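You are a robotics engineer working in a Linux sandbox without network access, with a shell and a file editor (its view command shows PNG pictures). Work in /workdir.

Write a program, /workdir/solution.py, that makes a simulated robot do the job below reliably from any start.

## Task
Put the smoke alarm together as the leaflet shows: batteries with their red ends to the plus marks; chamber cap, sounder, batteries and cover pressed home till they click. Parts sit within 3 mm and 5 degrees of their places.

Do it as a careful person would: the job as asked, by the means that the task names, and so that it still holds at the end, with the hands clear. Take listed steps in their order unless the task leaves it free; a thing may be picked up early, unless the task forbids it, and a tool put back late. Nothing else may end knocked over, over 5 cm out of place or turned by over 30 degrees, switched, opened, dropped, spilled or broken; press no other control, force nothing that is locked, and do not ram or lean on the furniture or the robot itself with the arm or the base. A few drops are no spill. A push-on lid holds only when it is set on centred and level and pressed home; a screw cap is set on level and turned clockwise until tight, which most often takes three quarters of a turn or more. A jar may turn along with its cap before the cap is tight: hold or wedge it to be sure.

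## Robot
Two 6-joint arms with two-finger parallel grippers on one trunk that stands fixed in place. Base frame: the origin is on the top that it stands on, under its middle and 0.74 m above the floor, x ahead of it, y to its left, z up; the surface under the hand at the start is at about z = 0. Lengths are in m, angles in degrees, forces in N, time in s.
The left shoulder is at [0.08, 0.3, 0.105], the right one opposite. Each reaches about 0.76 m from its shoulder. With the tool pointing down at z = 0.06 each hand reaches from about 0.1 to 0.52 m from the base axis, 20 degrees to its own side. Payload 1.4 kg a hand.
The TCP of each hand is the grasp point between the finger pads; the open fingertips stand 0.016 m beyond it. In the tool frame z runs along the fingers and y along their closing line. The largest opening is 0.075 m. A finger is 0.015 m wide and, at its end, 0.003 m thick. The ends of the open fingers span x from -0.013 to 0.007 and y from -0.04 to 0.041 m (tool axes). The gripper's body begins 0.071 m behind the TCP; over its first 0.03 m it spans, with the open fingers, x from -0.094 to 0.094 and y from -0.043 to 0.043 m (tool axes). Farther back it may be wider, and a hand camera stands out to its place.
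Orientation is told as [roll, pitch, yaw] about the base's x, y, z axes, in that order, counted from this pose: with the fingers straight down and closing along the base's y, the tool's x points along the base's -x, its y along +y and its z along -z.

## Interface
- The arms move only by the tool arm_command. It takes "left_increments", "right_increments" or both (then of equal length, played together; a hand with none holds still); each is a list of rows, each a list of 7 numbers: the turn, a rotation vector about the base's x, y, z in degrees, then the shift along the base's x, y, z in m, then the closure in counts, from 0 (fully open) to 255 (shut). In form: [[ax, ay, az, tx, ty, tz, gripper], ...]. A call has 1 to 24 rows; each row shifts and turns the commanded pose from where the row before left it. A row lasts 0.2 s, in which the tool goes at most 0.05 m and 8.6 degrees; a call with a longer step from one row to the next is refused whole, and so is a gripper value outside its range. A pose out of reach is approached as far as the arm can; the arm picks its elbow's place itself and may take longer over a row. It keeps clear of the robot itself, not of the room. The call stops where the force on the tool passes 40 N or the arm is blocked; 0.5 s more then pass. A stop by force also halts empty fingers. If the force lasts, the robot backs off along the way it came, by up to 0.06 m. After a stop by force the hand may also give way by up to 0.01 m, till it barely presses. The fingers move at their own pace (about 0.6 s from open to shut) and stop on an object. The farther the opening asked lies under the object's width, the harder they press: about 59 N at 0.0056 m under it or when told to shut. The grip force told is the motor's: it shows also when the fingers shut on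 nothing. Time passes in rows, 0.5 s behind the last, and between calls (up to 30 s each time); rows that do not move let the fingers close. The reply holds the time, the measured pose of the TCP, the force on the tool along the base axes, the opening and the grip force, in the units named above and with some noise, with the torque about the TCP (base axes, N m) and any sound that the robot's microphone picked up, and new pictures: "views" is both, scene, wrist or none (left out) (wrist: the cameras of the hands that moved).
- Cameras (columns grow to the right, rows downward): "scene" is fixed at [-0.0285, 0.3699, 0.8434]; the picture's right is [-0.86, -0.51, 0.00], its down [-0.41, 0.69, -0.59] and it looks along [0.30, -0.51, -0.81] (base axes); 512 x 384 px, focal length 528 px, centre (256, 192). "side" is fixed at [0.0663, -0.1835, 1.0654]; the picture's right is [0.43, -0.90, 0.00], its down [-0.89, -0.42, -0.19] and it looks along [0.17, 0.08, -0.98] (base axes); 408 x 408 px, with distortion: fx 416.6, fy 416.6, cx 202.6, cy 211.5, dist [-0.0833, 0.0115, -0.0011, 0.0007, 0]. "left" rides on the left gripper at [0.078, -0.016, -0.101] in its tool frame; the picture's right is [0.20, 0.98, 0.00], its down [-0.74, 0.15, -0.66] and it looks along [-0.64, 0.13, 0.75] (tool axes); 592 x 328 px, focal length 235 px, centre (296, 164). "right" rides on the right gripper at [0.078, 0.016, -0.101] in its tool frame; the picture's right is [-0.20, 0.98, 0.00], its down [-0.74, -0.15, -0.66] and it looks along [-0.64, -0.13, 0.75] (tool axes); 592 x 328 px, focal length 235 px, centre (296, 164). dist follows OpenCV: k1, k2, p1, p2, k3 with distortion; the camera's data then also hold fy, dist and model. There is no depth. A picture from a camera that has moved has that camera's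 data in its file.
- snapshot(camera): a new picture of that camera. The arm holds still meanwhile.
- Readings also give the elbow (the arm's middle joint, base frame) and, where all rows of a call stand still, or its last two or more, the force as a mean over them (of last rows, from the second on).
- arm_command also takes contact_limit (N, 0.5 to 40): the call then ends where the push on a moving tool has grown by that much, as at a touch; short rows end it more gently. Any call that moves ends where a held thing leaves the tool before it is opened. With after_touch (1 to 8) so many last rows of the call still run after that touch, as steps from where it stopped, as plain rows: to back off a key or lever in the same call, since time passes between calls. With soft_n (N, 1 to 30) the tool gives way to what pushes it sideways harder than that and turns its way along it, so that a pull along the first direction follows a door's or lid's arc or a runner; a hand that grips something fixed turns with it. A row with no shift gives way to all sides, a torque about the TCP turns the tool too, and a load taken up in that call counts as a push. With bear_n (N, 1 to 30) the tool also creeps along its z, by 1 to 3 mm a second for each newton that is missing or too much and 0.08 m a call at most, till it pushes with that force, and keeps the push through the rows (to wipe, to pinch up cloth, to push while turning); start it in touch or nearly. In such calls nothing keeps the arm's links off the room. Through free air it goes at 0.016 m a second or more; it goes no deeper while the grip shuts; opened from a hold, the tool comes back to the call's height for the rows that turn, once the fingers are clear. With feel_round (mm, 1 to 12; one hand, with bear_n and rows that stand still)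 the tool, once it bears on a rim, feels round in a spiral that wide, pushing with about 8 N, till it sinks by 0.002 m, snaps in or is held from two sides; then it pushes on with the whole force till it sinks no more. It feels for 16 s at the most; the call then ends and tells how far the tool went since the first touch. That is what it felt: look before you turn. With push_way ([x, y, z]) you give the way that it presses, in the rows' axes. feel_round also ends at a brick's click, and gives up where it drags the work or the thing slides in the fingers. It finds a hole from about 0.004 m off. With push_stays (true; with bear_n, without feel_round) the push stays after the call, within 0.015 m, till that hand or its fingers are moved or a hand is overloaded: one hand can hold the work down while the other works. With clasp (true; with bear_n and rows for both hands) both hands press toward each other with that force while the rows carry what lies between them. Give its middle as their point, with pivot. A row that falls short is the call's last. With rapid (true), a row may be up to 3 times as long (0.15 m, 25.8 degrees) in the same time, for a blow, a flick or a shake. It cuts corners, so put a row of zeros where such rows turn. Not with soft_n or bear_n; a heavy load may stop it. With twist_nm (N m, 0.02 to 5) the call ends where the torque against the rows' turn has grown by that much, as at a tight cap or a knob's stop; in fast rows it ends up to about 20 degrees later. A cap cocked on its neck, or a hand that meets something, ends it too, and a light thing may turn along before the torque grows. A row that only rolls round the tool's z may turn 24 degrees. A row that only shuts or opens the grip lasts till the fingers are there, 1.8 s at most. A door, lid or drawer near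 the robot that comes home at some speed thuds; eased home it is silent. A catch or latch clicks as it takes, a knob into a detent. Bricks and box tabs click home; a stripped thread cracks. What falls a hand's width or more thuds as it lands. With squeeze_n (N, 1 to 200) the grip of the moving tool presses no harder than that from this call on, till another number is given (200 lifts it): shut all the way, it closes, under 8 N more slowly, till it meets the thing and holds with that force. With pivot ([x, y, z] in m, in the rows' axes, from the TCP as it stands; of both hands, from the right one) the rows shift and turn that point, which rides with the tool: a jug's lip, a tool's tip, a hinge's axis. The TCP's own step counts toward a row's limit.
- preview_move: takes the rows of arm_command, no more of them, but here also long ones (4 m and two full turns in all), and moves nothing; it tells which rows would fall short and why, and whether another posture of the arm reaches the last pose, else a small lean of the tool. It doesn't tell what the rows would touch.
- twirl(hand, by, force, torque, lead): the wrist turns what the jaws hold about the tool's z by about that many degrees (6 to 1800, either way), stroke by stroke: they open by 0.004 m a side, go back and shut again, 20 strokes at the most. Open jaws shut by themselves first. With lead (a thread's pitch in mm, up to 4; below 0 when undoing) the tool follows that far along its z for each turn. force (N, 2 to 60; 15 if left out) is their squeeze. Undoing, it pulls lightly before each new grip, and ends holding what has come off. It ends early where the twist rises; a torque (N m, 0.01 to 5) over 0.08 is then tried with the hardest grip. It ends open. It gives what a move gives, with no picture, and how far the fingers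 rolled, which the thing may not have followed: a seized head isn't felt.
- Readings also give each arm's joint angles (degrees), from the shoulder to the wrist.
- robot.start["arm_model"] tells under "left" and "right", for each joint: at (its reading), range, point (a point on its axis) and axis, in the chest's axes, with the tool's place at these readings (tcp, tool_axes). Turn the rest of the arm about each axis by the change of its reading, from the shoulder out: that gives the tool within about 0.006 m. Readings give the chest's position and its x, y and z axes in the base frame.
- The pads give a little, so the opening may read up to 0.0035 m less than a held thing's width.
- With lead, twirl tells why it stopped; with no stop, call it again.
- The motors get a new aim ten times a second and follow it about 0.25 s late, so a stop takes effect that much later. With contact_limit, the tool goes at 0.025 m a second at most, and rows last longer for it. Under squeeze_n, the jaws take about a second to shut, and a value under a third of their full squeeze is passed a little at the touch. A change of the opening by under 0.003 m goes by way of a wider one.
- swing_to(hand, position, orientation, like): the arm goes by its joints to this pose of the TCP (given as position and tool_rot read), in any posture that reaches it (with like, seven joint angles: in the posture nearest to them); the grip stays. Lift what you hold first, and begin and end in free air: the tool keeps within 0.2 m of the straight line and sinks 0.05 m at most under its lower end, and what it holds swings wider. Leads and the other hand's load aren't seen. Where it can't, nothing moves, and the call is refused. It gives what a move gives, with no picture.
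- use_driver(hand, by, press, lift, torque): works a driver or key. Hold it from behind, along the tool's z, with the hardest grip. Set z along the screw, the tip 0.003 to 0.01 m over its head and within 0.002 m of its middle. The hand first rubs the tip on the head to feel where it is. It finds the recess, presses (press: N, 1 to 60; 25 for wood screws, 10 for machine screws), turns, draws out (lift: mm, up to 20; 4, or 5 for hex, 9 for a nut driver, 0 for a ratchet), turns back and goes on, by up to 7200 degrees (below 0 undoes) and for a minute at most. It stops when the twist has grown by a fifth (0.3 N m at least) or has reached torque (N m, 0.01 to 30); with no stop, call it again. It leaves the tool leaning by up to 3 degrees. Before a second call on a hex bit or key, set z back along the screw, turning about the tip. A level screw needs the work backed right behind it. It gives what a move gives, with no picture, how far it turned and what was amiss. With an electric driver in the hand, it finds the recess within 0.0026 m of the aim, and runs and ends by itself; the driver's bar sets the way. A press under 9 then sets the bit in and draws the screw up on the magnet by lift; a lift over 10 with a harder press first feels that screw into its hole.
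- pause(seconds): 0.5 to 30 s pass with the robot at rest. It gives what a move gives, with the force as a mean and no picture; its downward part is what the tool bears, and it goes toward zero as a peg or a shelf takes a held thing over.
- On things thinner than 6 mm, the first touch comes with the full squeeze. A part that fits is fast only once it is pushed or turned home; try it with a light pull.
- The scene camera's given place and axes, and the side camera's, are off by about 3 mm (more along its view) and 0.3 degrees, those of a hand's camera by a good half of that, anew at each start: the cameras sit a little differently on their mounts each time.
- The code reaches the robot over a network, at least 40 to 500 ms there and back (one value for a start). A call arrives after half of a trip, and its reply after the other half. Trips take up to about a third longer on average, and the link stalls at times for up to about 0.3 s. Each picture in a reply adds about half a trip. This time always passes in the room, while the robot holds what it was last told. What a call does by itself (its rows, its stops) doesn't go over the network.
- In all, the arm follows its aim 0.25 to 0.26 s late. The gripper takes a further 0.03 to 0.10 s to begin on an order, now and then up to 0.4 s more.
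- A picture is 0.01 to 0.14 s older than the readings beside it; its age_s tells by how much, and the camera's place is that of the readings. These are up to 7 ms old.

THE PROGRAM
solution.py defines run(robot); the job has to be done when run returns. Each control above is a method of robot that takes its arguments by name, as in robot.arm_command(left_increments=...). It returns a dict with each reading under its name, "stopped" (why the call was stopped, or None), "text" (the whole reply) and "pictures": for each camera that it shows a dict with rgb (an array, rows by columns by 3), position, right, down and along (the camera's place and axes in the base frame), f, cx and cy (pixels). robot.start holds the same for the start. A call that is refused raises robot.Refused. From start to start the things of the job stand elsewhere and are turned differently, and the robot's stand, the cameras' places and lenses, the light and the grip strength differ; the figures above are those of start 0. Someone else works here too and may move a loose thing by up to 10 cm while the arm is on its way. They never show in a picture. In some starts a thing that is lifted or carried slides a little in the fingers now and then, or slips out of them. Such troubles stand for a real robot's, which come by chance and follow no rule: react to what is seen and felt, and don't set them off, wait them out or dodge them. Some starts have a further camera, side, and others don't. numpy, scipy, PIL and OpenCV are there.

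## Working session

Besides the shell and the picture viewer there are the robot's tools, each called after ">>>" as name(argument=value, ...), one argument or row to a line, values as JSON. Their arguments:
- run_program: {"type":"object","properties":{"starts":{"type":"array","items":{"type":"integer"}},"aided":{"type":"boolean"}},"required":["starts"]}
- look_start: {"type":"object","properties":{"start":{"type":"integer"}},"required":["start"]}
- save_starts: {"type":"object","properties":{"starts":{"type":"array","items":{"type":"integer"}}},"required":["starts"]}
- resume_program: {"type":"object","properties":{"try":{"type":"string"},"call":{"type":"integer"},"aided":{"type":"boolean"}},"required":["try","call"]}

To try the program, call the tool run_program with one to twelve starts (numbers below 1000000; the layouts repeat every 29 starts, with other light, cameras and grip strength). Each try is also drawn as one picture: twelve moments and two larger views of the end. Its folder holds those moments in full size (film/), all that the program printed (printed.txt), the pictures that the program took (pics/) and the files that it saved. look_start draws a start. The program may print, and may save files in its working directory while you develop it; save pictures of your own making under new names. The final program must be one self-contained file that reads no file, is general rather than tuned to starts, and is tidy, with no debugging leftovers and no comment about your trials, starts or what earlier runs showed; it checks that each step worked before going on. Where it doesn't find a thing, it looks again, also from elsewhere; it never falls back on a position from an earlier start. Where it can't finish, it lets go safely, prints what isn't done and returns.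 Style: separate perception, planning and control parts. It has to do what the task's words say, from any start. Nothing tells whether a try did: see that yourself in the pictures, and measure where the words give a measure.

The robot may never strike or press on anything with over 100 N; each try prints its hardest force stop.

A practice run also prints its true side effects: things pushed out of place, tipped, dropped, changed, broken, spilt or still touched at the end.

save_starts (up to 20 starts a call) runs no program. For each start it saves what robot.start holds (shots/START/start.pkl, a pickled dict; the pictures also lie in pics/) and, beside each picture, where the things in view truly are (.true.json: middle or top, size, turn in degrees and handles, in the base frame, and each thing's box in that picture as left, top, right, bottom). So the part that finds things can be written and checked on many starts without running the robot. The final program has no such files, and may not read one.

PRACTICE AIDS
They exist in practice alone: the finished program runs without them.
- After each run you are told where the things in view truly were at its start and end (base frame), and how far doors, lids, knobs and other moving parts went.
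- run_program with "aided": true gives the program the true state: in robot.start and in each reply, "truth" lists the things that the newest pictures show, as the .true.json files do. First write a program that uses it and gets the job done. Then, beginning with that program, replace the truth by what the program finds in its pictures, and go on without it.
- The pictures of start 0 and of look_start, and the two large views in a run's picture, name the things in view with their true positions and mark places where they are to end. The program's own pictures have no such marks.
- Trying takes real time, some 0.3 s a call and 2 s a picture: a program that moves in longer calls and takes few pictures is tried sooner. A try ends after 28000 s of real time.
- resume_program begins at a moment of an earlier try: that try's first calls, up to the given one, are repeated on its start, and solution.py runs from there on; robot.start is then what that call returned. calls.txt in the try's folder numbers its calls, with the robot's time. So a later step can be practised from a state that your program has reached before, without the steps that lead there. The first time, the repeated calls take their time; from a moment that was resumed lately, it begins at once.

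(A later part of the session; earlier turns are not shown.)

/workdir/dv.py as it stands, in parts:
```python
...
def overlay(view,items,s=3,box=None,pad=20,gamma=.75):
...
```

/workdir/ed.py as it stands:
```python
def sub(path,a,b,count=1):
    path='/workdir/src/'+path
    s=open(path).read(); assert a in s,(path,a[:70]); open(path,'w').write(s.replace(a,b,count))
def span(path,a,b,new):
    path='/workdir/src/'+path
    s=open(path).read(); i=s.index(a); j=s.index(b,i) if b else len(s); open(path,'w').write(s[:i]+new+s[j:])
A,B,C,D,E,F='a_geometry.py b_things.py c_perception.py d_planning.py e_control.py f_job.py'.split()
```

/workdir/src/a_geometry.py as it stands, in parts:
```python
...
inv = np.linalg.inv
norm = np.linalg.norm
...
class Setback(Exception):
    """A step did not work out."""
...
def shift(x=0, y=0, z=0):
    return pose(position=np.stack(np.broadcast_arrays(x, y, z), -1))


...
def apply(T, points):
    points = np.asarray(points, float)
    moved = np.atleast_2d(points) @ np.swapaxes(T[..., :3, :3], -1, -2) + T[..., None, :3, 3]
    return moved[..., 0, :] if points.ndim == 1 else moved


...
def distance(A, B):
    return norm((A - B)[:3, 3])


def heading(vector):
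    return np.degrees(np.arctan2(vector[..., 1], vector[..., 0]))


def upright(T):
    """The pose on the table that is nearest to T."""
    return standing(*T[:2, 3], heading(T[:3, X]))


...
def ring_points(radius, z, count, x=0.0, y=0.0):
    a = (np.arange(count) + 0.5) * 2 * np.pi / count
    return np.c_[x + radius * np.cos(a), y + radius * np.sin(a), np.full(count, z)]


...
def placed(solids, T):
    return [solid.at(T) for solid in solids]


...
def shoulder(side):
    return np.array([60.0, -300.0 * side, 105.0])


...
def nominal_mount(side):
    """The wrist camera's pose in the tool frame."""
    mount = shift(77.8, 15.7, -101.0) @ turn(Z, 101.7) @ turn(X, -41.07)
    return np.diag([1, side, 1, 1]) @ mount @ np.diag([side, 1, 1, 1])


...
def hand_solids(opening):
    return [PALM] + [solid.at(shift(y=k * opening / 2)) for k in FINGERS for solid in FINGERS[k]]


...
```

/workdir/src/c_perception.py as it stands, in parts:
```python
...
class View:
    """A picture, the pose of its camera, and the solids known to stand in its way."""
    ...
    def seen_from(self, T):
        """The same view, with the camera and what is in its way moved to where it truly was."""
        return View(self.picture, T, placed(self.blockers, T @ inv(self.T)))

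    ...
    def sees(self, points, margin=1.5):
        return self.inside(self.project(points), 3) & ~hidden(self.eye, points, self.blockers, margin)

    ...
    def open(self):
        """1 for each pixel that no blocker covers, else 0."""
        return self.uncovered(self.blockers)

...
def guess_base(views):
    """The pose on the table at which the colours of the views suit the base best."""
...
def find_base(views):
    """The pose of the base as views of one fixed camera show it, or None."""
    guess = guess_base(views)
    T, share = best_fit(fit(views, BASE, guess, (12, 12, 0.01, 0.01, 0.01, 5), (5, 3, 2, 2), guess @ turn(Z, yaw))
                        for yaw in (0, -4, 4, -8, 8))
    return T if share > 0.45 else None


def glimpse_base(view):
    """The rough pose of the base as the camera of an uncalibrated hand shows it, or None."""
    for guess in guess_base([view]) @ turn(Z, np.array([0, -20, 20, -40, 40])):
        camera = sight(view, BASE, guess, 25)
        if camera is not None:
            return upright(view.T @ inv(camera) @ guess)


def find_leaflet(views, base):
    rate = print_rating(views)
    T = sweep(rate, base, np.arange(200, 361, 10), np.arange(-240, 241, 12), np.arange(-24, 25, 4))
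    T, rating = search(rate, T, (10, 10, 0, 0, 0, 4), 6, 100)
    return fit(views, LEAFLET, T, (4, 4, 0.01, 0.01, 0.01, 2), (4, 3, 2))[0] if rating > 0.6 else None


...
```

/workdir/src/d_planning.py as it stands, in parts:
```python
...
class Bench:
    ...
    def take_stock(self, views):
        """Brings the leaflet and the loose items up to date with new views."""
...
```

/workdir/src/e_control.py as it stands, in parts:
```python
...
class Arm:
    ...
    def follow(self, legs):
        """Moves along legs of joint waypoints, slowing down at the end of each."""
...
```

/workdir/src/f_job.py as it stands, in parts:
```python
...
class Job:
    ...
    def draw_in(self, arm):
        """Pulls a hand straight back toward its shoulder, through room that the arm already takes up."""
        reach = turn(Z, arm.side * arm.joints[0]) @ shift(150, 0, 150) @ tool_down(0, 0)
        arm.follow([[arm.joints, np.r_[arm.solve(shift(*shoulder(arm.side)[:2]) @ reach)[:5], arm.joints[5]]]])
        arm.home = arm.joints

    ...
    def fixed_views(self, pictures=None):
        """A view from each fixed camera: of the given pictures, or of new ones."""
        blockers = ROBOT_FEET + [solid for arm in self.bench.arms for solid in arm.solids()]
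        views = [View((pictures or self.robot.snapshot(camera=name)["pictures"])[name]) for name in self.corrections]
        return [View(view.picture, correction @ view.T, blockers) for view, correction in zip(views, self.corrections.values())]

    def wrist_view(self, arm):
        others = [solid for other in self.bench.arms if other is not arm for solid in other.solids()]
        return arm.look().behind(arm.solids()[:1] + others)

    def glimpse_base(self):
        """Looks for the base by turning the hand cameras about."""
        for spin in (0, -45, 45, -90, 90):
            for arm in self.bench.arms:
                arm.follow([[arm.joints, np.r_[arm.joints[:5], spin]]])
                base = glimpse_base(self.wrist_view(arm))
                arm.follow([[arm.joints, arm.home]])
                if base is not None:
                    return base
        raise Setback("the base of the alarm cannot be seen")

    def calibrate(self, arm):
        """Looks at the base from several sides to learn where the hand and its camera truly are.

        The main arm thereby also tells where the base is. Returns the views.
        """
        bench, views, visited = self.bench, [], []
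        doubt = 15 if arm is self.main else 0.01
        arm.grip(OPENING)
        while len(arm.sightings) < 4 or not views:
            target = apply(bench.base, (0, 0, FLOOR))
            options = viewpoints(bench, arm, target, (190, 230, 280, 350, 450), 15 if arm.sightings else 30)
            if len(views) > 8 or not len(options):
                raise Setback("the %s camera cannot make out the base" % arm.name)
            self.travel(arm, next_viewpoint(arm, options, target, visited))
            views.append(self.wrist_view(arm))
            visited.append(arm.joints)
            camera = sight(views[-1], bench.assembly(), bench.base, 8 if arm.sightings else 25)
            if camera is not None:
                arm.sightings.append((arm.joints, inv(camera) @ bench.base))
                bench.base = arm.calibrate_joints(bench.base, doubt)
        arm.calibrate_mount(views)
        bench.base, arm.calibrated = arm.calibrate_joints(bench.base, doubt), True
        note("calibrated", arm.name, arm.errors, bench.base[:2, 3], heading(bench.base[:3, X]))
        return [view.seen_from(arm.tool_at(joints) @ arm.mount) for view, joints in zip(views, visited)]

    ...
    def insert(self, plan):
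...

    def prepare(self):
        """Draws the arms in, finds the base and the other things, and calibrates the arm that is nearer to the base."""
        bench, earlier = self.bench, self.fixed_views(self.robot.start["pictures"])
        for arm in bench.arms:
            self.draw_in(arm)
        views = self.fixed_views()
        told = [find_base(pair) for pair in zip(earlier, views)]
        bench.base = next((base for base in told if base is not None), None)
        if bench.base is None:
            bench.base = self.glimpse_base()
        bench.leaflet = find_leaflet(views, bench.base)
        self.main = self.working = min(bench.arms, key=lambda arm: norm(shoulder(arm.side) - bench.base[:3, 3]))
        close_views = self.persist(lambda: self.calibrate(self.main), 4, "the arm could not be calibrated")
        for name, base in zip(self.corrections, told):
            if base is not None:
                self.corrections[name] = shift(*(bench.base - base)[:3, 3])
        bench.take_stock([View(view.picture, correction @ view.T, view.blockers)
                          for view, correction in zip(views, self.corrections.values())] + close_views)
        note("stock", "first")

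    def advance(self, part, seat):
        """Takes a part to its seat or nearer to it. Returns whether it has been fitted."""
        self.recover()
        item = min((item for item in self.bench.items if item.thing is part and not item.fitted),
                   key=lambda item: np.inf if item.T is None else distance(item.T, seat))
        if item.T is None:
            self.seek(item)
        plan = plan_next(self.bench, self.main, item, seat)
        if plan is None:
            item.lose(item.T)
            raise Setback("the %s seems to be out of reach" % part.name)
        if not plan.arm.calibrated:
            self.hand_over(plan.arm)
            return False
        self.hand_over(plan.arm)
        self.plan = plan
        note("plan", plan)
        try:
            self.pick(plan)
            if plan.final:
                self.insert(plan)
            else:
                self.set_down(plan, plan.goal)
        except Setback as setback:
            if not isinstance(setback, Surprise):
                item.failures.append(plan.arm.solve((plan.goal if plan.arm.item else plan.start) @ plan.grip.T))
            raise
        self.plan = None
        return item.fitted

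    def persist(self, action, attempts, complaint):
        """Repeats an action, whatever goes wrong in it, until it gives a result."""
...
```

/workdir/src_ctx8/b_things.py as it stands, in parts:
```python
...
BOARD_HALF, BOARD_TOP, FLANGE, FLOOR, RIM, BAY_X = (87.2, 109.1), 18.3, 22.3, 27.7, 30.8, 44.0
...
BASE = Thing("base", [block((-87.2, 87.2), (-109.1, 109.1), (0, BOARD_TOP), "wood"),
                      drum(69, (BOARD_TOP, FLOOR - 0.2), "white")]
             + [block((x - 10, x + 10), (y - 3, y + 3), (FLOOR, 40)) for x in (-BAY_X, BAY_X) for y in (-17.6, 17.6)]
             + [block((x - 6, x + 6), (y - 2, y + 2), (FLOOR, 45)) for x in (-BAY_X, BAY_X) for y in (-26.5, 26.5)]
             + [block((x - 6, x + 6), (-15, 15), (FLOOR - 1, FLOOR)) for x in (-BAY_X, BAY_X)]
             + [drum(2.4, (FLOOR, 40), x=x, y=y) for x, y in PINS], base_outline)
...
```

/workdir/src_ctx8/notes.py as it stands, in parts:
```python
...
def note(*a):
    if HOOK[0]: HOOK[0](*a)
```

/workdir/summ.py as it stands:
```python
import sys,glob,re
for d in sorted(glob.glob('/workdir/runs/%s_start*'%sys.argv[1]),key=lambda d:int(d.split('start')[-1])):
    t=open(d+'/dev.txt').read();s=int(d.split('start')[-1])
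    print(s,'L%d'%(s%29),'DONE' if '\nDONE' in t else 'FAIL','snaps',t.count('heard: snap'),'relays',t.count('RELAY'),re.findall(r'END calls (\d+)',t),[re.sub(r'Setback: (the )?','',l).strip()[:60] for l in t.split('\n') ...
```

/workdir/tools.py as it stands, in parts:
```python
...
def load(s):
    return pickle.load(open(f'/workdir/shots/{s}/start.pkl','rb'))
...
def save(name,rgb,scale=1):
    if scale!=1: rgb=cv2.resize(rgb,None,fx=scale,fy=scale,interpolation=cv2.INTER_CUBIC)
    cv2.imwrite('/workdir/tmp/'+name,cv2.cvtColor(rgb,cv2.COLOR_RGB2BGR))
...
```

>>> run_program(
  starts=[343,151,152,153,154,155,156,211,212,348,349,350],
  aided=true,
)

```text
start 343: the program ran to its end; ended at 638 s after 374 calls; force stops 0; side effects: none; picture: runs/037_start343/film.png
truly, at the start (base frame, m): circuit board middle [0.227, 0.155, 0.013], turned -34.0 degrees; insect screen middle [0.398, 0.091, 0.005], turned 43.0 degrees; red test plunger middle [0.331, 0.16, 0.022], turned 16.0 degrees; chamber cap middle [0.418, 0.275, 0.006], turned -41.0 degrees; sounder middle [0.444, -0.017, 0.008], turned -58.0 degrees; blue battery middle [0.405, -0.239, 0.007], turned -23.0 degrees; blue battery middle [0.438, -0.163, 0.007], turned 38.0 degrees; alarm cover middle [0.19, -0.514, 0.027], turned -9.0 degrees; battery rest middle [0.265, -0.275, 0.006], turned -90.0 degrees; leaflet middle [0.598, -0.074, 0.133], turned -84.0 degrees
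truly, at the end (base frame, m): circuit board middle [0.321, -0.091, 0.043], turned -90.0 degrees; insect screen middle [0.321, -0.123, 0.042], turned 164.0 degrees; red test plunger middle [0.321, -0.091, 0.058], turned 44.0 degrees; chamber cap middle [0.321, -0.123, 0.053], turned -162.0 degrees; sounder middle [0.321, -0.059, 0.04], turned 61.0 degrees; blue battery middle [0.364, -0.09, 0.039], turned -91.0 degrees; blue battery middle [0.276, -0.09, 0.037], turned -90.0 degrees; alarm cover middle [0.32, -0.09, 0.049], turned 112.0 degrees; battery rest middle [0.265, -0.275, 0.006], turned -90.0 degrees
Setback: the cover seems to be out of reach.

start 151: the program ran to its end; ended at 633 s after 379 calls; force stops 0; side effects: none; picture: runs/037_start151/film.png
truly, at the start (base frame, m): circuit board middle [0.27, 0.459, 0.013], turned -135.0 degrees; insect screen middle [0.428, 0.546, 0.005], turned -104.0 degrees; red test plunger middle [0.175, 0.555, 0.022], turned 122.0 degrees; chamber cap middle [0.159, 0.258, 0.006], turned -84.0 degrees; sounder middle [0.161, 0.13, 0.008], turned -7.0 degrees; blue battery middle [0.364, 0.013, 0.013], turned -179.0 degrees; blue battery middle [0.146, -0.088, 0.007], turned -91.0 degrees; alarm cover middle [0.401, -0.19, 0.027], turned -18.0 degrees; leaflet middle [0.587, 0.28, 0.133], turned -78.0 degrees; battery rest middle [0.332, 0.04, 0.006], turned -84.0 degrees; white pizza box lid flap middle [0.21, -0.682, 0.002], turned to 0.0 degrees (shut 90.0, open 0.0)
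truly, at the end (base frame, m): circuit board middle [0.32, 0.211, 0.043], turned -90.0 degrees; insect screen middle [0.32, 0.177, 0.042], turned -180.0 degrees; red test plunger middle [0.32, 0.21, 0.058], turned -45.0 degrees; sounder middle [0.32, 0.243, 0.04], turned 82.0 degrees; blue battery middle [0.364, 0.21, 0.038], turned -89.0 degrees; blue battery middle [0.276, 0.21, 0.037], turned -89.0 degrees; alarm cover middle [0.32, 0.21, 0.049], turned 43.0 degrees; battery rest middle [0.332, 0.04, 0.006], turned -84.0 degrees; white pizza box lid flap middle [0.21, -0.682, 0.002], turned to 0.0 degrees (shut 90.0, open 0.0); leaflet middle [0.587, 0.28, 0.133], turned -78.0 degrees
truly, parts that move: white pizza box lid flap turns from 90 (shut) to 0 (open) degrees: 0 at the start, 0 to 0 on the way, 0 at the end
Setback: the circuit board lies otherwise than thought.

start 152: the program ran to its end; ended at 650 s after 412 calls; force stops 0; side effects: none; picture: runs/037_start152/film.png
truly, at the start (base frame, m): circuit board middle [0.379, 0.615, 0.013], turned -34.0 degrees; insect screen middle [0.345, 0.469, 0.005], turned 16.0 degrees; red test plunger middle [0.208, 0.338, 0.022], turned 128.0 degrees; chamber cap middle [0.57, 0.414, 0.006], turned -90.0 degrees; sounder middle [0.313, 0.402, 0.008], turned -141.0 degrees; blue battery middle [0.098, -0.005, 0.007], turned -140.0 degrees; blue battery middle [0.135, 0.174, 0.007], turned 112.0 degrees; alarm cover middle [0.438, -0.205, 0.027], turned 128.0 degrees; battery rest middle [0.265, 0.025, 0.006], turned -90.0 degrees; white pizza box lid flap middle [0.21, -0.682, 0.002], turned to 0.0 degrees (shut 90.0, open 0.0)
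truly, at the end (base frame, m): circuit board middle [0.32, 0.21, 0.043], turned -90.0 degrees; insect screen middle [0.32, 0.177, 0.042], turned -60.0 degrees; red test plunger middle [0.32, 0.21, 0.058], turned 7.0 degrees; chamber cap middle [0.32, 0.178, 0.053], turned 58.0 degrees; sounder middle [0.32, 0.242, 0.04], turned -127.0 degrees; blue battery middle [0.276, 0.21, 0.037], turned -90.0 degrees; blue battery middle [0.364, 0.21, 0.037], turned -90.0 degrees; alarm cover middle [0.32, 0.21, 0.049], turned -128.0 degrees; battery rest middle [0.265, 0.025, 0.006], turned -90.0 degrees; white pizza box lid flap middle [0.21, -0.682, 0.002], turned to 0.0 degrees (shut 90.0, open 0.0)
truly, parts that move: white pizza box lid flap turns from 90 (shut) to 0 (open) degrees: 0 at the start, 0 to 0 on the way, 0 at the end
Setback: the circuit board is not where it was.

start 153: the program ran to its end; ended at 648 s after 364 calls; force stops 0; side effects: none; picture: runs/037_start153/film.png
truly, at the start (base frame, m): circuit board middle [0.391, 0.221, 0.013], turned -151.0 degrees; insect screen middle [0.433, 0.075, 0.005], turned 120.0 degrees; red test plunger middle [0.22, 0.217, 0.022], turned -91.0 degrees; chamber cap middle [0.326, 0.11, 0.006], turned -139.0 degrees; sounder middle [0.113, -0.036, 0.008], turned 3.0 degrees; blue battery middle [0.444, -0.308, 0.007], turned -124.0 degrees; blue battery middle [0.108, -0.128, 0.007], turned 154.0 degrees; alarm cover middle [0.313, -0.44, 0.027], turned -23.0 degrees; battery rest middle [0.265, -0.275, 0.006], turned -90.0 degrees; leaflet middle [0.6, -0.031, 0.133], turned -95.0 degrees
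truly, at the end (base frame, m): circuit board middle [0.321, -0.091, 0.043], turned -90.0 degrees; insect screen middle [0.321, -0.123, 0.042], turned 136.0 degrees; red test plunger middle [0.32, -0.09, 0.058], turned -136.0 degrees; chamber cap middle [0.321, -0.123, 0.053], turned -63.0 degrees; sounder middle [0.321, -0.059, 0.04], turned -27.0 degrees; blue battery middle [0.364, -0.09, 0.037], turned -91.0 degrees; blue battery middle [0.276, -0.09, 0.037], turned -90.0 degrees; alarm cover middle [0.32, -0.09, 0.049], turned 68.0 degrees; battery rest middle [0.265, -0.275, 0.006], turned -90.0 degrees

start 154: the program ran to its end; ended at 680 s after 425 calls; force stops 0; side effects: none; picture: runs/037_start154/film.png
truly, at the start (base frame, m): circuit board middle [0.161, 0.153, 0.013], turned -129.0 degrees; insect screen middle [0.295, 0.195, 0.005], turned 163.0 degrees; red test plunger middle [0.249, 0.293, 0.022], turned -24.0 degrees; chamber cap middle [0.397, 0.113, 0.006], turned 151.0 degrees; sounder middle [0.392, -0.249, 0.008], turned 65.0 degrees; blue battery middle [0.442, -0.24, 0.007], turned -104.0 degrees; blue battery middle [0.154, -0.021, 0.007], turned 61.0 degrees; alarm cover middle [0.432, -0.52, 0.027], turned 161.0 degrees; battery rest middle [0.265, -0.275, 0.006], turned -90.0 degrees; leaflet middle [0.591, -0.14, 0.133], turned -89.0 degrees
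truly, at the end (base frame, m): circuit board middle [0.321, -0.09, 0.043], turned -90.0 degrees; insect screen middle [0.321, -0.122, 0.042], turned 103.0 degrees; red test plunger middle [0.32, -0.09, 0.058], turned -119.0 degrees; chamber cap middle [0.321, -0.122, 0.053], turned 134.0 degrees; sounder middle [0.321, -0.058, 0.04], turned 93.0 degrees; blue battery middle [0.364, -0.09, 0.037], turned -90.0 degrees; blue battery middle [0.276, -0.09, 0.037], turned -91.0 degrees; alarm cover middle [0.32, -0.09, 0.049], turned 146.0 degrees; battery rest middle [0.265, -0.275, 0.006], turned -90.0 degrees; leaflet middle [0.591, -0.14, 0.133], turned -89.0 degrees
Setback: the circuit board lies otherwise than thought.
Setback: there is no free way for the right arm.
Setback: there is no free way for the right arm.

start 155: the program ran to its end; ended at 562 s after 343 calls; force stops 0; side effects: none; picture: runs/037_start155/film.png
truly, at the start (base frame, m): circuit board middle [0.218, 0.448, 0.013], turned 26.0 degrees; insect screen middle [0.279, 0.357, 0.005], turned 91.0 degrees; red test plunger middle [0.44, 0.423, 0.022], turned 62.0 degrees; chamber cap middle [0.416, 0.351, 0.006], turned -22.0 degrees; sounder middle [0.435, 0.262, 0.008], turned 80.0 degrees; blue battery middle [0.176, 0.334, 0.007], turned 135.0 degrees; blue battery middle [0.136, 0.03, 0.007], turned -4.0 degrees; alarm cover middle [0.318, -0.146, 0.027], turned 178.0 degrees; leaflet middle [0.577, 0.119, 0.133], turned -93.0 degrees; battery rest middle [0.265, 0.025, 0.006], turned -90.0 degrees; white pizza box lid flap middle [0.21, -0.682, 0.002], turned to 0.0 degrees (shut 90.0, open 0.0)
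truly, at the end (base frame, m): circuit board middle [0.321, 0.21, 0.043], turned -90.0 degrees; insect screen middle [0.322, 0.177, 0.042], turned 1.0 degrees; red test plunger middle [0.32, 0.21, 0.058], turned -44.0 degrees; chamber cap middle [0.321, 0.178, 0.053], turned -112.0 degrees; sounder middle [0.321, 0.242, 0.04], turned 64.0 degrees; blue battery middle [0.364, 0.21, 0.037], turned -90.0 degrees; blue battery middle [0.276, 0.21, 0.037], turned -90.0 degrees; alarm cover middle [0.32, 0.21, 0.049], turned -92.0 degrees; battery rest middle [0.265, 0.025, 0.006], turned -90.0 degrees; white pizza box lid flap middle [0.21, -0.682, 0.002], turned to 0.0 degrees (shut 90.0, open 0.0); leaflet middle [0.577, 0.119, 0.133], turned -93.0 degrees
truly, parts that move: white pizza box lid flap turns from 90 (shut) to 0 (open) degrees: 0 at the start, 0 to 0 on the way, 0 at the end

start 156: the program ran to its end; ended at 651 s after 403 calls; force stops 0; side effects: none; picture: runs/037_start156/film.png
truly, at the start (base frame, m): circuit board middle [0.135, 0.179, 0.013], turned -10.0 degrees; insect screen middle [0.187, -0.104, 0.005], turned -2.0 degrees; red test plunger middle [0.451, -0.224, 0.022], turned 34.0 degrees; chamber cap middle [0.353, 0.011, 0.006], turned -23.0 degrees; sounder middle [0.366, 0.179, 0.008], turned 72.0 degrees; blue battery middle [0.192, -0.173, 0.007], turned 91.0 degrees; blue battery middle [0.355, -0.452, 0.007], turned -104.0 degrees; alarm cover middle [0.392, -0.624, 0.027], turned 14.0 degrees; battery rest middle [0.265, -0.425, 0.006], turned -90.0 degrees; leaflet middle [0.608, -0.164, 0.133], turned -86.0 degrees
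truly, at the end (base frame, m): circuit board middle [0.321, -0.24, 0.043], turned -90.0 degrees; insect screen middle [0.321, -0.273, 0.042], turned -92.0 degrees; red test plunger middle [0.32, -0.24, 0.058], turned 60.0 degrees; chamber cap middle [0.321, -0.272, 0.053], turned -9.0 degrees; sounder middle [0.321, -0.208, 0.04], turned 12.0 degrees; blue battery middle [0.276, -0.24, 0.037], turned -90.0 degrees; blue battery middle [0.364, -0.24, 0.037], turned -90.0 degrees; alarm cover middle [0.32, -0.24, 0.049], turned -121.0 degrees; battery rest middle [0.265, -0.425, 0.006], turned -90.0 degrees
Setback: the battery is not where it was.

start 211: the program ran to its end; ended at 14 s after 10 calls; force stops 0; side effects: none; picture: runs/037_start211/film.png
truly, at the start (base frame, m): circuit board middle [0.391, 0.221, 0.013], turned -151.0 degrees; insect screen middle [0.433, 0.075, 0.005], turned 120.0 degrees; red test plunger middle [0.22, 0.217, 0.022], turned -91.0 degrees; chamber cap middle [0.326, 0.11, 0.006], turned -139.0 degrees; sounder middle [0.113, -0.036, 0.008], turned 3.0 degrees; blue battery middle [0.444, -0.308, 0.007], turned -124.0 degrees; blue battery middle [0.108, -0.128, 0.007], turned 154.0 degrees; alarm cover middle [0.313, -0.44, 0.027], turned -23.0 degrees; battery rest middle [0.265, -0.275, 0.006], turned -90.0 degrees; leaflet middle [0.6, -0.031, 0.133], turned -95.0 degrees
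truly, at the end (base frame, m): circuit board middle [0.391, 0.221, 0.013], turned -151.0 degrees; insect screen middle [0.433, 0.075, 0.005], turned 120.0 degrees; red test plunger middle [0.22, 0.217, 0.022], turned -91.0 degrees; chamber cap middle [0.326, 0.11, 0.006], turned -139.0 degrees; sounder middle [0.113, -0.036, 0.008], turned 3.0 degrees; blue battery middle [0.444, -0.308, 0.007], turned -124.0 degrees; blue battery middle [0.108, -0.128, 0.007], turned 154.0 degrees; alarm cover middle [0.313, -0.44, 0.027], turned -23.0 degrees; battery rest middle [0.265, -0.275, 0.006], turned -90.0 degrees
Setback: the right camera cannot make out the base.
Setback: the right camera cannot make out the base.
Setback: the right camera cannot make out the base.
Setback: the right camera cannot make out the base.
FAILED a_geometry.Setback: the arm could not be calibrated

start 212: the program ran to its end; ended at 16 s after 10 calls; force stops 0; side effects: none; picture: runs/037_start212/film.png
truly, at the start (base frame, m): circuit board middle [0.161, 0.153, 0.013], turned -129.0 degrees; insect screen middle [0.295, 0.195, 0.005], turned 163.0 degrees; red test plunger middle [0.249, 0.293, 0.022], turned -24.0 degrees; chamber cap middle [0.397, 0.113, 0.006], turned 151.0 degrees; sounder middle [0.392, -0.249, 0.008], turned 65.0 degrees; blue battery middle [0.442, -0.24, 0.007], turned -104.0 degrees; blue battery middle [0.154, -0.021, 0.007], turned 61.0 degrees; alarm cover middle [0.432, -0.52, 0.027], turned 161.0 degrees; battery rest middle [0.265, -0.275, 0.006], turned -90.0 degrees; leaflet middle [0.591, -0.14, 0.133], turned -89.0 degrees
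truly, at the end (base frame, m): circuit board middle [0.161, 0.153, 0.013], turned -129.0 degrees; insect screen middle [0.295, 0.195, 0.005], turned 163.0 degrees; red test plunger middle [0.249, 0.293, 0.022], turned -24.0 degrees; chamber cap middle [0.397, 0.113, 0.006], turned 151.0 degrees; sounder middle [0.392, -0.249, 0.008], turned 65.0 degrees; blue battery middle [0.442, -0.24, 0.007], turned -104.0 degrees; blue battery middle [0.154, -0.021, 0.007], turned 61.0 degrees; alarm cover middle [0.432, -0.52, 0.027], turned 161.0 degrees; battery rest middle [0.265, -0.275, 0.006], turned -90.0 degrees; leaflet middle [0.591, -0.14, 0.133], turned -89.0 degrees
Setback: the right camera cannot make out the base.
Setback: the right camera cannot make out the base.
Setback: the right camera cannot make out the base.
Setback: the right camera cannot make out the base.
FAILED a_geometry.Setback: the arm could not be calibrated

start 348: the program ran to its end; ended at 522 s after 348 calls; force stops 0; side effects: none; picture: runs/037_start348/film.png
truly, at the start (base frame, m): circuit board middle [0.252, -0.23, 0.013], turned 44.0 degrees; insect screen middle [0.095, -0.014, 0.005], turned 168.0 degrees; red test plunger middle [0.225, 0.164, 0.022], turned -65.0 degrees; chamber cap middle [0.202, 0.113, 0.006], turned 44.0 degrees; sounder middle [0.397, 0.027, 0.008], turned -58.0 degrees; blue battery middle [0.286, -0.334, 0.007], turned 104.0 degrees; blue battery middle [0.531, -0.083, 0.007], turned 51.0 degrees; alarm cover middle [0.594, -0.237, 0.027], turned 132.0 degrees; battery rest middle [0.382, -0.219, 0.006], turned -45.0 degrees; leaflet middle [0.529, 0.136, 0.133], turned -46.0 degrees
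truly, at the end (base frame, m): circuit board middle [0.291, -0.049, 0.043], turned -45.0 degrees; insect screen middle [0.315, -0.072, 0.042], turned -163.0 degrees; red test plunger middle [0.291, -0.05, 0.058], turned -65.0 degrees; chamber cap middle [0.313, -0.072, 0.053], turned 119.0 degrees; sounder middle [0.268, -0.027, 0.04], turned 48.0 degrees; blue battery middle [0.259, -0.081, 0.037], turned -46.0 degrees; blue battery middle [0.321, -0.018, 0.037], turned -46.0 degrees; alarm cover middle [0.29, -0.049, 0.049], turned -138.0 degrees; battery rest middle [0.382, -0.219, 0.006], turned -45.0 degrees; leaflet middle [0.529, 0.136, 0.133], turned -46.0 degrees
Setback: the cover is not where it was.

start 349: the program ran to its end; ended at 696 s after 382 calls; force stops 0; side effects: none; picture: runs/037_start349/film.png
truly, at the start (base frame, m): circuit board middle [0.107, 0.13, 0.013], turned -162.0 degrees; insect screen middle [0.387, 0.087, 0.005], turned 6.0 degrees; red test plunger middle [0.335, 0.31, 0.022], turned -160.0 degrees; chamber cap middle [0.291, 0.112, 0.006], turned -147.0 degrees; sounder middle [0.081, -0.018, 0.008], turned 119.0 degrees; blue battery middle [0.438, -0.081, 0.007], turned -172.0 degrees; blue battery middle [0.135, -0.186, 0.007], turned 51.0 degrees; alarm cover middle [0.494, -0.33, 0.027], turned -163.0 degrees; battery rest middle [0.265, -0.275, 0.006], turned -90.0 degrees; leaflet middle [0.617, -0.011, 0.133], turned -90.0 degrees
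truly, at the end (base frame, m): circuit board middle [0.321, -0.091, 0.043], turned -90.0 degrees; insect screen middle [0.321, -0.122, 0.042], turned -86.0 degrees; red test plunger middle [0.32, -0.091, 0.058], turned 141.0 degrees; chamber cap middle [0.321, -0.123, 0.053], turned -87.0 degrees; sounder middle [0.321, -0.059, 0.04], turned -166.0 degrees; blue battery middle [0.364, -0.09, 0.037], turned -90.0 degrees; blue battery middle [0.276, -0.09, 0.037], turned -91.0 degrees; alarm cover middle [0.32, -0.09, 0.049], turned -42.0 degrees; battery rest middle [0.265, -0.275, 0.006], turned -90.0 degrees

start 350: the program ran to its end; ended at 590 s after 367 calls; force stops 0; side effects: none; picture: runs/037_start350/film.png
truly, at the start (base frame, m): circuit board middle [0.188, 0.152, 0.013], turned -26.0 degrees; insect screen middle [0.375, 0.058, 0.005], turned -43.0 degrees; red test plunger middle [0.276, 0.25, 0.022], turned -104.0 degrees; chamber cap middle [0.374, 0.156, 0.006], turned 153.0 degrees; sounder middle [0.121, 0.054, 0.008], turned -96.0 degrees; blue battery middle [0.35, -0.262, 0.007], turned 56.0 degrees; blue battery middle [0.126, -0.054, 0.007], turned 177.0 degrees; alarm cover middle [0.362, -0.42, 0.027], turned 162.0 degrees; battery rest middle [0.265, -0.275, 0.006], turned -90.0 degrees; leaflet middle [0.56, -0.079, 0.133], turned -92.0 degrees
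truly, at the end (base frame, m): circuit board middle [0.321, -0.091, 0.043], turned -90.0 degrees; insect screen middle [0.322, -0.123, 0.042], turned -119.0 degrees; red test plunger middle [0.32, -0.09, 0.058], turned -166.0 degrees; chamber cap middle [0.321, -0.123, 0.053], turned -175.0 degrees; sounder middle [0.321, -0.059, 0.04], turned -142.0 degrees; blue battery middle [0.364, -0.09, 0.037], turned -89.0 degrees; blue battery middle [0.276, -0.09, 0.037], turned -91.0 degrees; alarm cover middle [0.32, -0.09, 0.049], turned -122.0 degrees; battery rest middle [0.265, -0.275, 0.006], turned -90.0 degrees
```

```bash
cd /workdir && python3 summ.py 037; cat runs/037_start211/dev.txt | cut -c1-200 | head -30; cat runs/037_start211/calls.txt; ls runs/037_start211/pics; grep -n "no free way" -B12 runs/037_start154/dev.txt | cut -c1-200 | head -60
```

```text
151 L6 DONE snaps 5 relays 2 ['379'] ['25 circuit board lies otherwise than thought'] []
152 L7 DONE snaps 5 relays 3 ['412'] ['20 circuit board is not where it was'] []
153 L8 DONE snaps 5 relays 2 ['364'] [] []
154 L9 DONE snaps 5 relays 5 ['425'] ['20 circuit board lies otherwise than thought', '22 there is no free way for the right arm', '24 there is no free way for the right arm'] ['! 22 preview_move None ["right hand would fall short: row 22, 23, 24 (row 22: the arm would meet the robot\'s b', '! 24 preview_move None ["right hand would fall short: row 23, 24 (row 23: the arm would meet the robot\'s body;']
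155 L10 DONE snaps 5 relays 1 ['343'] [] []
156 L11 DONE snaps 5 relays 2 ['403'] ['262 battery is not where it was'] []
211 L8 FAIL snaps 0 relays 0 ['10'] ['7 right camera cannot make out the base', '7 right camera cannot make out the base', '7 right camera cannot make out the base', '7 right camera cannot make out the base', 'a_geometry.arm could not be calibrated'] []
212 L9 FAIL snaps 0 relays 0 ['10'] ['7 right camera cannot make out the base', '7 right camera cannot make out the base', '7 right camera cannot make out the base', '7 right camera cannot make out the base', 'a_geometry.arm could not be calibrated'] []
343 L24 DONE snaps 5 relays 2 ['374'] ['331 cover seems to be out of reach'] []
348 L0 DONE snaps 5 relays 1 ['348'] ['309 cover is not where it was'] []
349 L1 DONE snaps 5 relays 2 ['382'] [] []
350 L2 DONE snaps 5 relays 2 ['367'] [] []
7 Setback: the right camera cannot make out the base 
7 Setback: the right camera cannot make out the base 
7 Setback: the right camera cannot make out the base 
7 Setback: the right camera cannot make out the base 
Traceback (most recent call last):
  File "/workdir/devrun.py", line 86, in drive
    else: job=Job(R);hook(R,job);k0=0;job.prepare()
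                                      ~~~~~~~~~~~^^
  File "/workdir/src/f_job.py", line 303, in prepare
    close_views = self.persist(lambda: self.calibrate(self.main), 4, "the arm could not be calibrated")
  File "/workdir/src/f_job.py", line 351, in persist
    raise Setback(complaint)
a_geometry.Setback: the arm could not be calibrated

TRUE
END calls 10 t 14.3 cpu 5.314246634
1 2.4 s arm_command
2 4.8 s arm_command
3 4.8 s snapshot
4 4.9 s snapshot
5 5.8 s arm_command
6 6.5 s arm_command
7 10.2 s arm_command
8 11.9 s preview_move
9 14.3 s arm_command
10 14.4 s snapshot
000_left.json
000_left.png
000_right.json
000_right.png
000_scene.json
000_scene.png
000_side.json
000_side.png
003_scene.json
003_scene.png
004_side.json
004_side.png
006_left.json
006_left.png
011_scene.json
011_scene.png
1-16 calibrated right [ -0.02  -0.3    0.86  -4.12  -1.32  -2.43 -13.6   -1.81   4.93  -0.12  -0.05] [318.59 -90.07] 0.3206847891140126
2-16 stock first board:5/0(t0.7,d7) screen:4(t0.7,d8) cap:9(t0.7,d11) sounder:1(t0.7,d5) plunger:20(t0.7,d11) battery:1/-4(t0.8,d6) battery:2/1(t0.8,d11) cover:None rest:0(t0.8,d14) leaflet:3
3-checkpoint 16
4-===== circuit board
5-16 t=34 cpu=13 PLAN right circuit board final from [-160.  247.   -0.] to [ 0.  0. 31.] merit 12.7 open 55 tips [  0. -32.  12.] cost 8.0
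6-20 stock hover board:3/0(t0.5,d4) screen:6(t0.7,d7) cap:4(t0.7,d10) sounder:1(t0.7,d5) plunger:20(t0.4,d11) battery:1/-4(t0.8,d6) battery:2/1(t0.8,d11) cover:None rest:0(t0.8,d14) leaflet:?
7-20 Setback: the circuit board lies otherwise than thought 
8-21 t=49 cpu=15 PLAN right circuit board final from [-223.  280.   -0.] to [ 0.  0. 31.] merit 8.5 open 55 tips [  0. -32.  12.] cost 6.0
9-   ! 22 preview_move None ["right hand would fall short: row 22, 23, 24 (row 22: the arm would meet the robot's body; short by 0.006 m and 0.0 degrees; no clear posture reaches the last pose from he
10-22 barred (22, array([  99.92,   35.92,   77.12,   63.83,  110.23, -107.05]), np.float64(31.965966254255164))
11:22 Setback: there is no free way for the right arm 
12-23 t=52 cpu=26 PLAN right circuit board RELAY from [-223.  280.   -0.] to [-210.  175.   -0.] merit 16.9 open 55 tips [  0. -32.  12.] cost 6.0
13-   ! 24 preview_move None ["right hand would fall short: row 23, 24 (row 23: the arm would meet the robot's body; short by 0.015 m and 0.0 degrees; no clear posture reaches the last pose from here)
14-24 barred (23, array([100.57,  44.85,  62.6 ,  74.99, 111.27, -90.47]), np.float64(53.47493886073556))
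15:24 Setback: there is no free way for the right arm 
```

```bash
cd /workdir && cat > r14.py <<'E'
import os;os.chdir('/workdir/tmp')
import sys;sys.path.insert(0,'/workdir')
from devrun import *
from PIL import Image
def pic(p):
    j=json.load(open(p+'.json'));j['rgb']=np.array(Image.open(p+'.png').convert('RGB'));return j
ims=[]
for s in (211,212):
    p=pic(f'/workdir/runs/037_start{s}/pics/006_left');print({k:v for k,v in p.items() if k!='rgb'})
    v=View(p);g=guess_base([v]);print('guess',g[:3,3],heading(g[:3,0]))
    b=glimpse_base(v);print(b[:3,3],heading(b[:3,0]))
    ims.append(overlay(v,[(BASE,b)],2))
Image.fromarray(np.vstack(ims)).save('/workdir/tmp/a.png')
E
rm -f tmp/a.png; python3 r14.py
```

```text
{'position': [0.1326, 0.2828, 0.2507], 'right': [-0.1886, 0.9821, -0.0076], 'down': [0.7396, 0.1471, 0.6568], 'along': [0.6461, 0.1183, -0.7541], 'f': 235.2, 'cx': 296.0, 'cy': 164.0, 'age_s': 0.107}
guess [340.13 -73.24   0.  ] -92.9733308727304Traceback (most recent call last):
  File "/workdir/r14.py", line 11, in <module>
    b=glimpse_base(v);print(b[:3,3],heading(b[:3,0]))
                            ~^^^^^^
TypeError: 'NoneType' object is not subscriptable
```

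View /workdir/tmp/a.png

```text
The path /workdir/tmp/a.png does not exist. Please provide a valid path.
```

```bash
cd /workdir && cat > r14.py <<'E'
import os;os.chdir('/workdir/tmp')
import sys;sys.path.insert(0,'/workdir')
from devrun import *
from PIL import Image
def pic(p):
    j=json.load(open(p+'.json'));j['rgb']=np.array(Image.open(p+'.png').convert('RGB'));return j
ims=[]
for s in (211,212):
    p=pic(f'/workdir/runs/037_start{s}/pics/006_left')
    v=View(p);tool=v.T@inv(nominal_mount(-1));v=View(p,v.T,placed(hand_solids(75),tool));g=guess_base([v]);print('guess',g[:3,3],heading(g[:3,0]))
    b=glimpse_base(v);print(b is not None and (b[:3,3],heading(b[:3,0])))
    ims.append(overlay(v,[(BASE,g if b is None else b)],2))
Image.fromarray(np.vstack(ims)).save('/workdir/tmp/a.png')
E
rm -f tmp/a.png; python3 r14.py
```

```text
guess [340.13 -73.24   0.  ] -92.9733308727304
False
guess [326.57 -68.57   0.  ] -82.34531958635378
(array([325.98, -84.6 ,   0.  ]), np.float64(-86.17021276735618))
```

View /workdir/tmp/a.png

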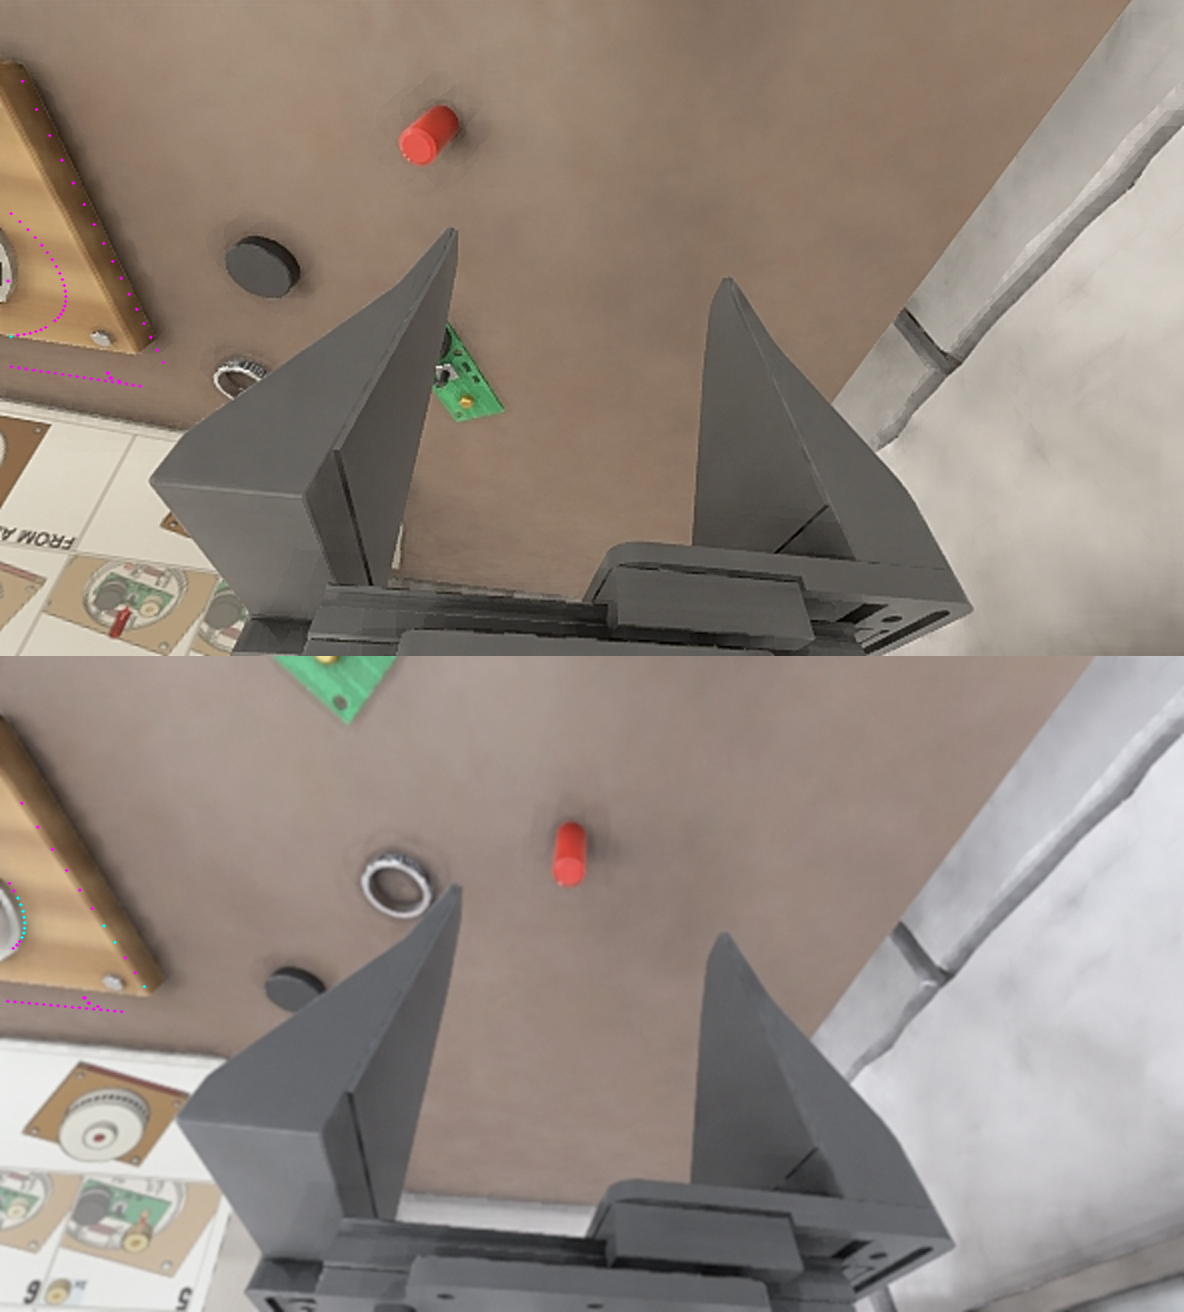

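```bash
cd /workdir && python3 - <<'E'
from ed import *
sub(C,'''        if camera is not None:
            return upright(view.T @ inv(camera) @ guess)
''','''        if camera is not None and view.seen_from(camera).sees(apply(guess, ring_points(BAY_X, RIM, 12))).mean() > 0.7:
            return upright(view.T @ inv(camera) @ guess)
''')
span(F,'    def glimpse_base(self):','    def calibrate(self','''    def base_guesses(self, told):
        """Rough poses of the base: those that the fixed cameras told, then those found by turning the hand cameras about."""
        yield from (base for base in told if base is not None)
        for spin in (0, -45, 45, -90, 90):
            for arm in self.bench.arms:
                before = arm.joints
                arm.follow([[before, np.r_[before[:5], spin]]])
                base = glimpse_base(self.wrist_view(arm))
                arm.follow([[arm.joints, before]])
                if base is not None:
                    yield base

''')
span(F,'    def prepare(self):','    def advance(self','''    def verify_base(self, guesses, views):
        """Calibrates the arm that is nearer to the base, going on to the next guess while none has been borne out."""
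        bench = self.bench
        if not (self.main and self.main.sightings):
            base = next(guesses, None)
            if base is None:
                raise Setback("the base of the alarm cannot be seen")
            bench.base, bench.leaflet = base, find_leaflet(views, base)
            for arm in bench.arms:
                arm.home = arm.joints
            self.main = self.working = min(bench.arms, key=lambda arm: norm(shoulder(arm.side) - base[:3, 3]))
        return self.calibrate(self.main)

    def prepare(self):
        """Draws the arms in, finds the base and the other things, and calibrates one arm."""
        bench, earlier = self.bench, self.fixed_views(self.robot.start["pictures"])
        for arm in bench.arms:
            self.draw_in(arm)
        views = self.fixed_views()
        told = [find_base(pair) for pair in zip(earlier, views)]
        guesses = self.base_guesses(told)
        close_views = self.persist(lambda: self.verify_base(guesses, views), 6, "the base could not be made out")
        for name, base in zip(self.corrections, told):
            if base is not None and distance(base, bench.base) < 30:
                self.corrections[name] = shift(*(bench.base - base)[:3, 3])
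        bench.take_stock([View(view.picture, correction @ view.T, view.blockers)
                          for view, correction in zip(views, self.corrections.values())] + close_views)
        note("stock", "first")

''')
E
grep -n "cover" runs/037_start343/dev.txt | cut -c1-220 | head -30; sed -n '/===== cover/,$p' runs/037_start343/dev.txt | cut -c1-200 | head -14
```

```text
2:17 stock first board:0/-2(t0.8,d7) screen:5(t0.7,d10) cap:2(t0.5,d10) sounder:0(t0.8,d6) plunger:5(t0.6,d7) battery:2/-2(t0.8,d5) battery:0/-2(t0.3,d5) cover:None rest:0(t0.8,d14) leaflet:0
6:21 stock hover board:0/0(t0.8,d4) screen:2(t0.7,d6) cap:6(t0.8,d7) sounder:0(t0.8,d6) plunger:1(t0.6,d4) battery:2/-2(t0.8,d5) battery:0/-2(t0.3,d5) cover:None rest:0(t0.8,d14) leaflet:0
27:56 stock hover screen:3(t0.7,d4) cap:6(t0.8,d7) sounder:0(t0.5,d6) plunger:1(t0.6,d4) battery:2/-2(t0.8,d5) battery:0/-2(t0.3,d5) cover:None rest:0(t0.8,d14) leaflet:4
52:106 stock hover cap:2(t0.9,d4) sounder:4(t0.6,d6) plunger:1(t0.6,d4) battery:1/-1(t0.8,d5) battery:2/0(t0.8,d5) cover:None rest:7(t0.5,d8) leaflet:1
65:133 stock hover cap:4(t0.9,d4) sounder:4(t0.3,d6) plunger:1(t0.6,d4) battery:1/-1(t0.8,d5) battery:2/0(t0.8,d5) cover:None rest:7(t0.5,d8) leaflet:1
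94:171 stock hover sounder:1(t0.7,d4) plunger:1(t0.6,d4) battery:0/-1(t0.8,d5) battery:2/0(t0.8,d5) cover:None rest:7(t0.5,d8) leaflet:2
121:206 stock hover plunger:6(t0.8,d4) battery:0/-1(t0.8,d5) battery:2/0(t0.8,d5) cover:1128(t0.5,d22) rest:7(t0.5,d8) leaflet:4
141:236 stock hover battery:2/0(t0.8,d4) battery:2/0(t0.8,d5) cover:1128(t0.5,d22) rest:7(t0.5,d8) leaflet:6
153:259 stock hover battery:5/0(t0.9,d4) battery:2/0(t0.8,d4) cover:1128(t0.5,d22) rest:7(t0.5,d8) leaflet:6
182:293 stock hover battery:3/0(t0.9,d4) cover:1128(t0.5,d22) rest:2(t0.8,d4) leaflet:6
211:===== cover
212:331 Setback: the cover seems to be out of reach 
213:333 t=567 cpu=71 PLAN right cover final from [-130. -427.   -0.] to [ 0.  0. 22.] merit 21.7 open 75 tips [ 0.  0. 42.] cost 0.0
214:338 stock hover cover:2(t0.5,d22) rest:2(t0.8,d4) leaflet:?
215:338 look cover [-1.63  1.39  8.05 -1.66 -0.1   0.  ] 0.87 
216:340 look cover [ 1.14  0.51 -0.14 -0.44  0.01 -0.  ] 0.88 
217:342 look cover [-0.91 -0.82 -0.28 -0.14 -0.07  0.  ] 0.82 
239:371 look cover [ 0.27  0.34  1.63  0.18 -0.11 -0.  ] 1.00 true [ 0.4 -0.4 49. ] yaw 112.0 tilt 0
241:TRUE board[ 1. -1. 43.] y-90 t0 z[30. 56.]; screen[  1. -33.  42.] y164 t0 z[37. 47.]; plunger[ 1. -1. 58.] y44 t0 z[36. 79.]; cap[  1. -33.  53.] y-162 t0 z[47. 59.]; sounder[ 2. 31. 40.] y61 t0 z[32. 48.]; battery[
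===== cover
331 Setback: the cover seems to be out of reach 
333 t=567 cpu=71 PLAN right cover final from [-130. -427.   -0.] to [ 0.  0. 22.] merit 21.7 open 75 tips [ 0.  0. 42.] cost 0.0
338 stock hover cover:2(t0.5,d22) rest:2(t0.8,d4) leaflet:?
338 look cover [-1.63  1.39  8.05 -1.66 -0.1   0.  ] 0.87 
340 look cover [ 1.14  0.51 -0.14 -0.44  0.01 -0.  ] 0.88 
342 look cover [-0.91 -0.82 -0.28 -0.14 -0.07  0.  ] 0.82 
347  hold [-0.12 -0.6  -0.74  0.12 -0.1  -0.  ] 0.83 at [ 2.89 -0.73 56.32] open 52.9 true [-131.7 -424.    43. ] yaw -9.0 tilt 0
351  hold [ 0.08  0.06 -0.06 -0.04  0.1   0.  ] 0.90 at [ 2.97 -0.68 56.26] open 52.9 true [  5.4   0.6 120. ] yaw 111.0 tilt 4
351  bearings [ 0.82 -4.07 -0.17  0.75  0.28 -0.17]
353  hold [-0.01 -0.01 -0.03  0.01  0.01 -0.  ] 0.96 at [ 2.96 -0.69 56.23] open 52.9 true [ 0.4  1.6 60. ] yaw 111.0 tilt 1
353  bearings [ 0.49  1.08  0.14 -0.27 -0.03  0.02]
357    lower [ 0.54 -0.35 11.53 -0.23 -0.21  0.03] F [3.6 2.3 0.2]
358    lower [-0.59  1.52 10.32  0.46  0.22 -0.07] F [ 1.2  1.9 -0.5]
```

```bash
cd /workdir && grep -l -i "slipped\|left the tool\|leaves" runs/*/printed.txt runs/*/dev.txt 2>/dev/null | head -30; grep -h -i "slipped\|thud" runs/*/dev.txt runs/030*/printed.txt | cut -c1-200 | head -20; ls -d runs/02[4-9]_* runs/03[0237]_* | wc -l
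```

```text
runs/024_start7/printed.txt
runs/019_start4/dev.txt
runs/024_start5/dev.txt
runs/024_start7/dev.txt
runs/032_start336/dev.txt
353 Setback: the cover slipped out of the fingers
90
```

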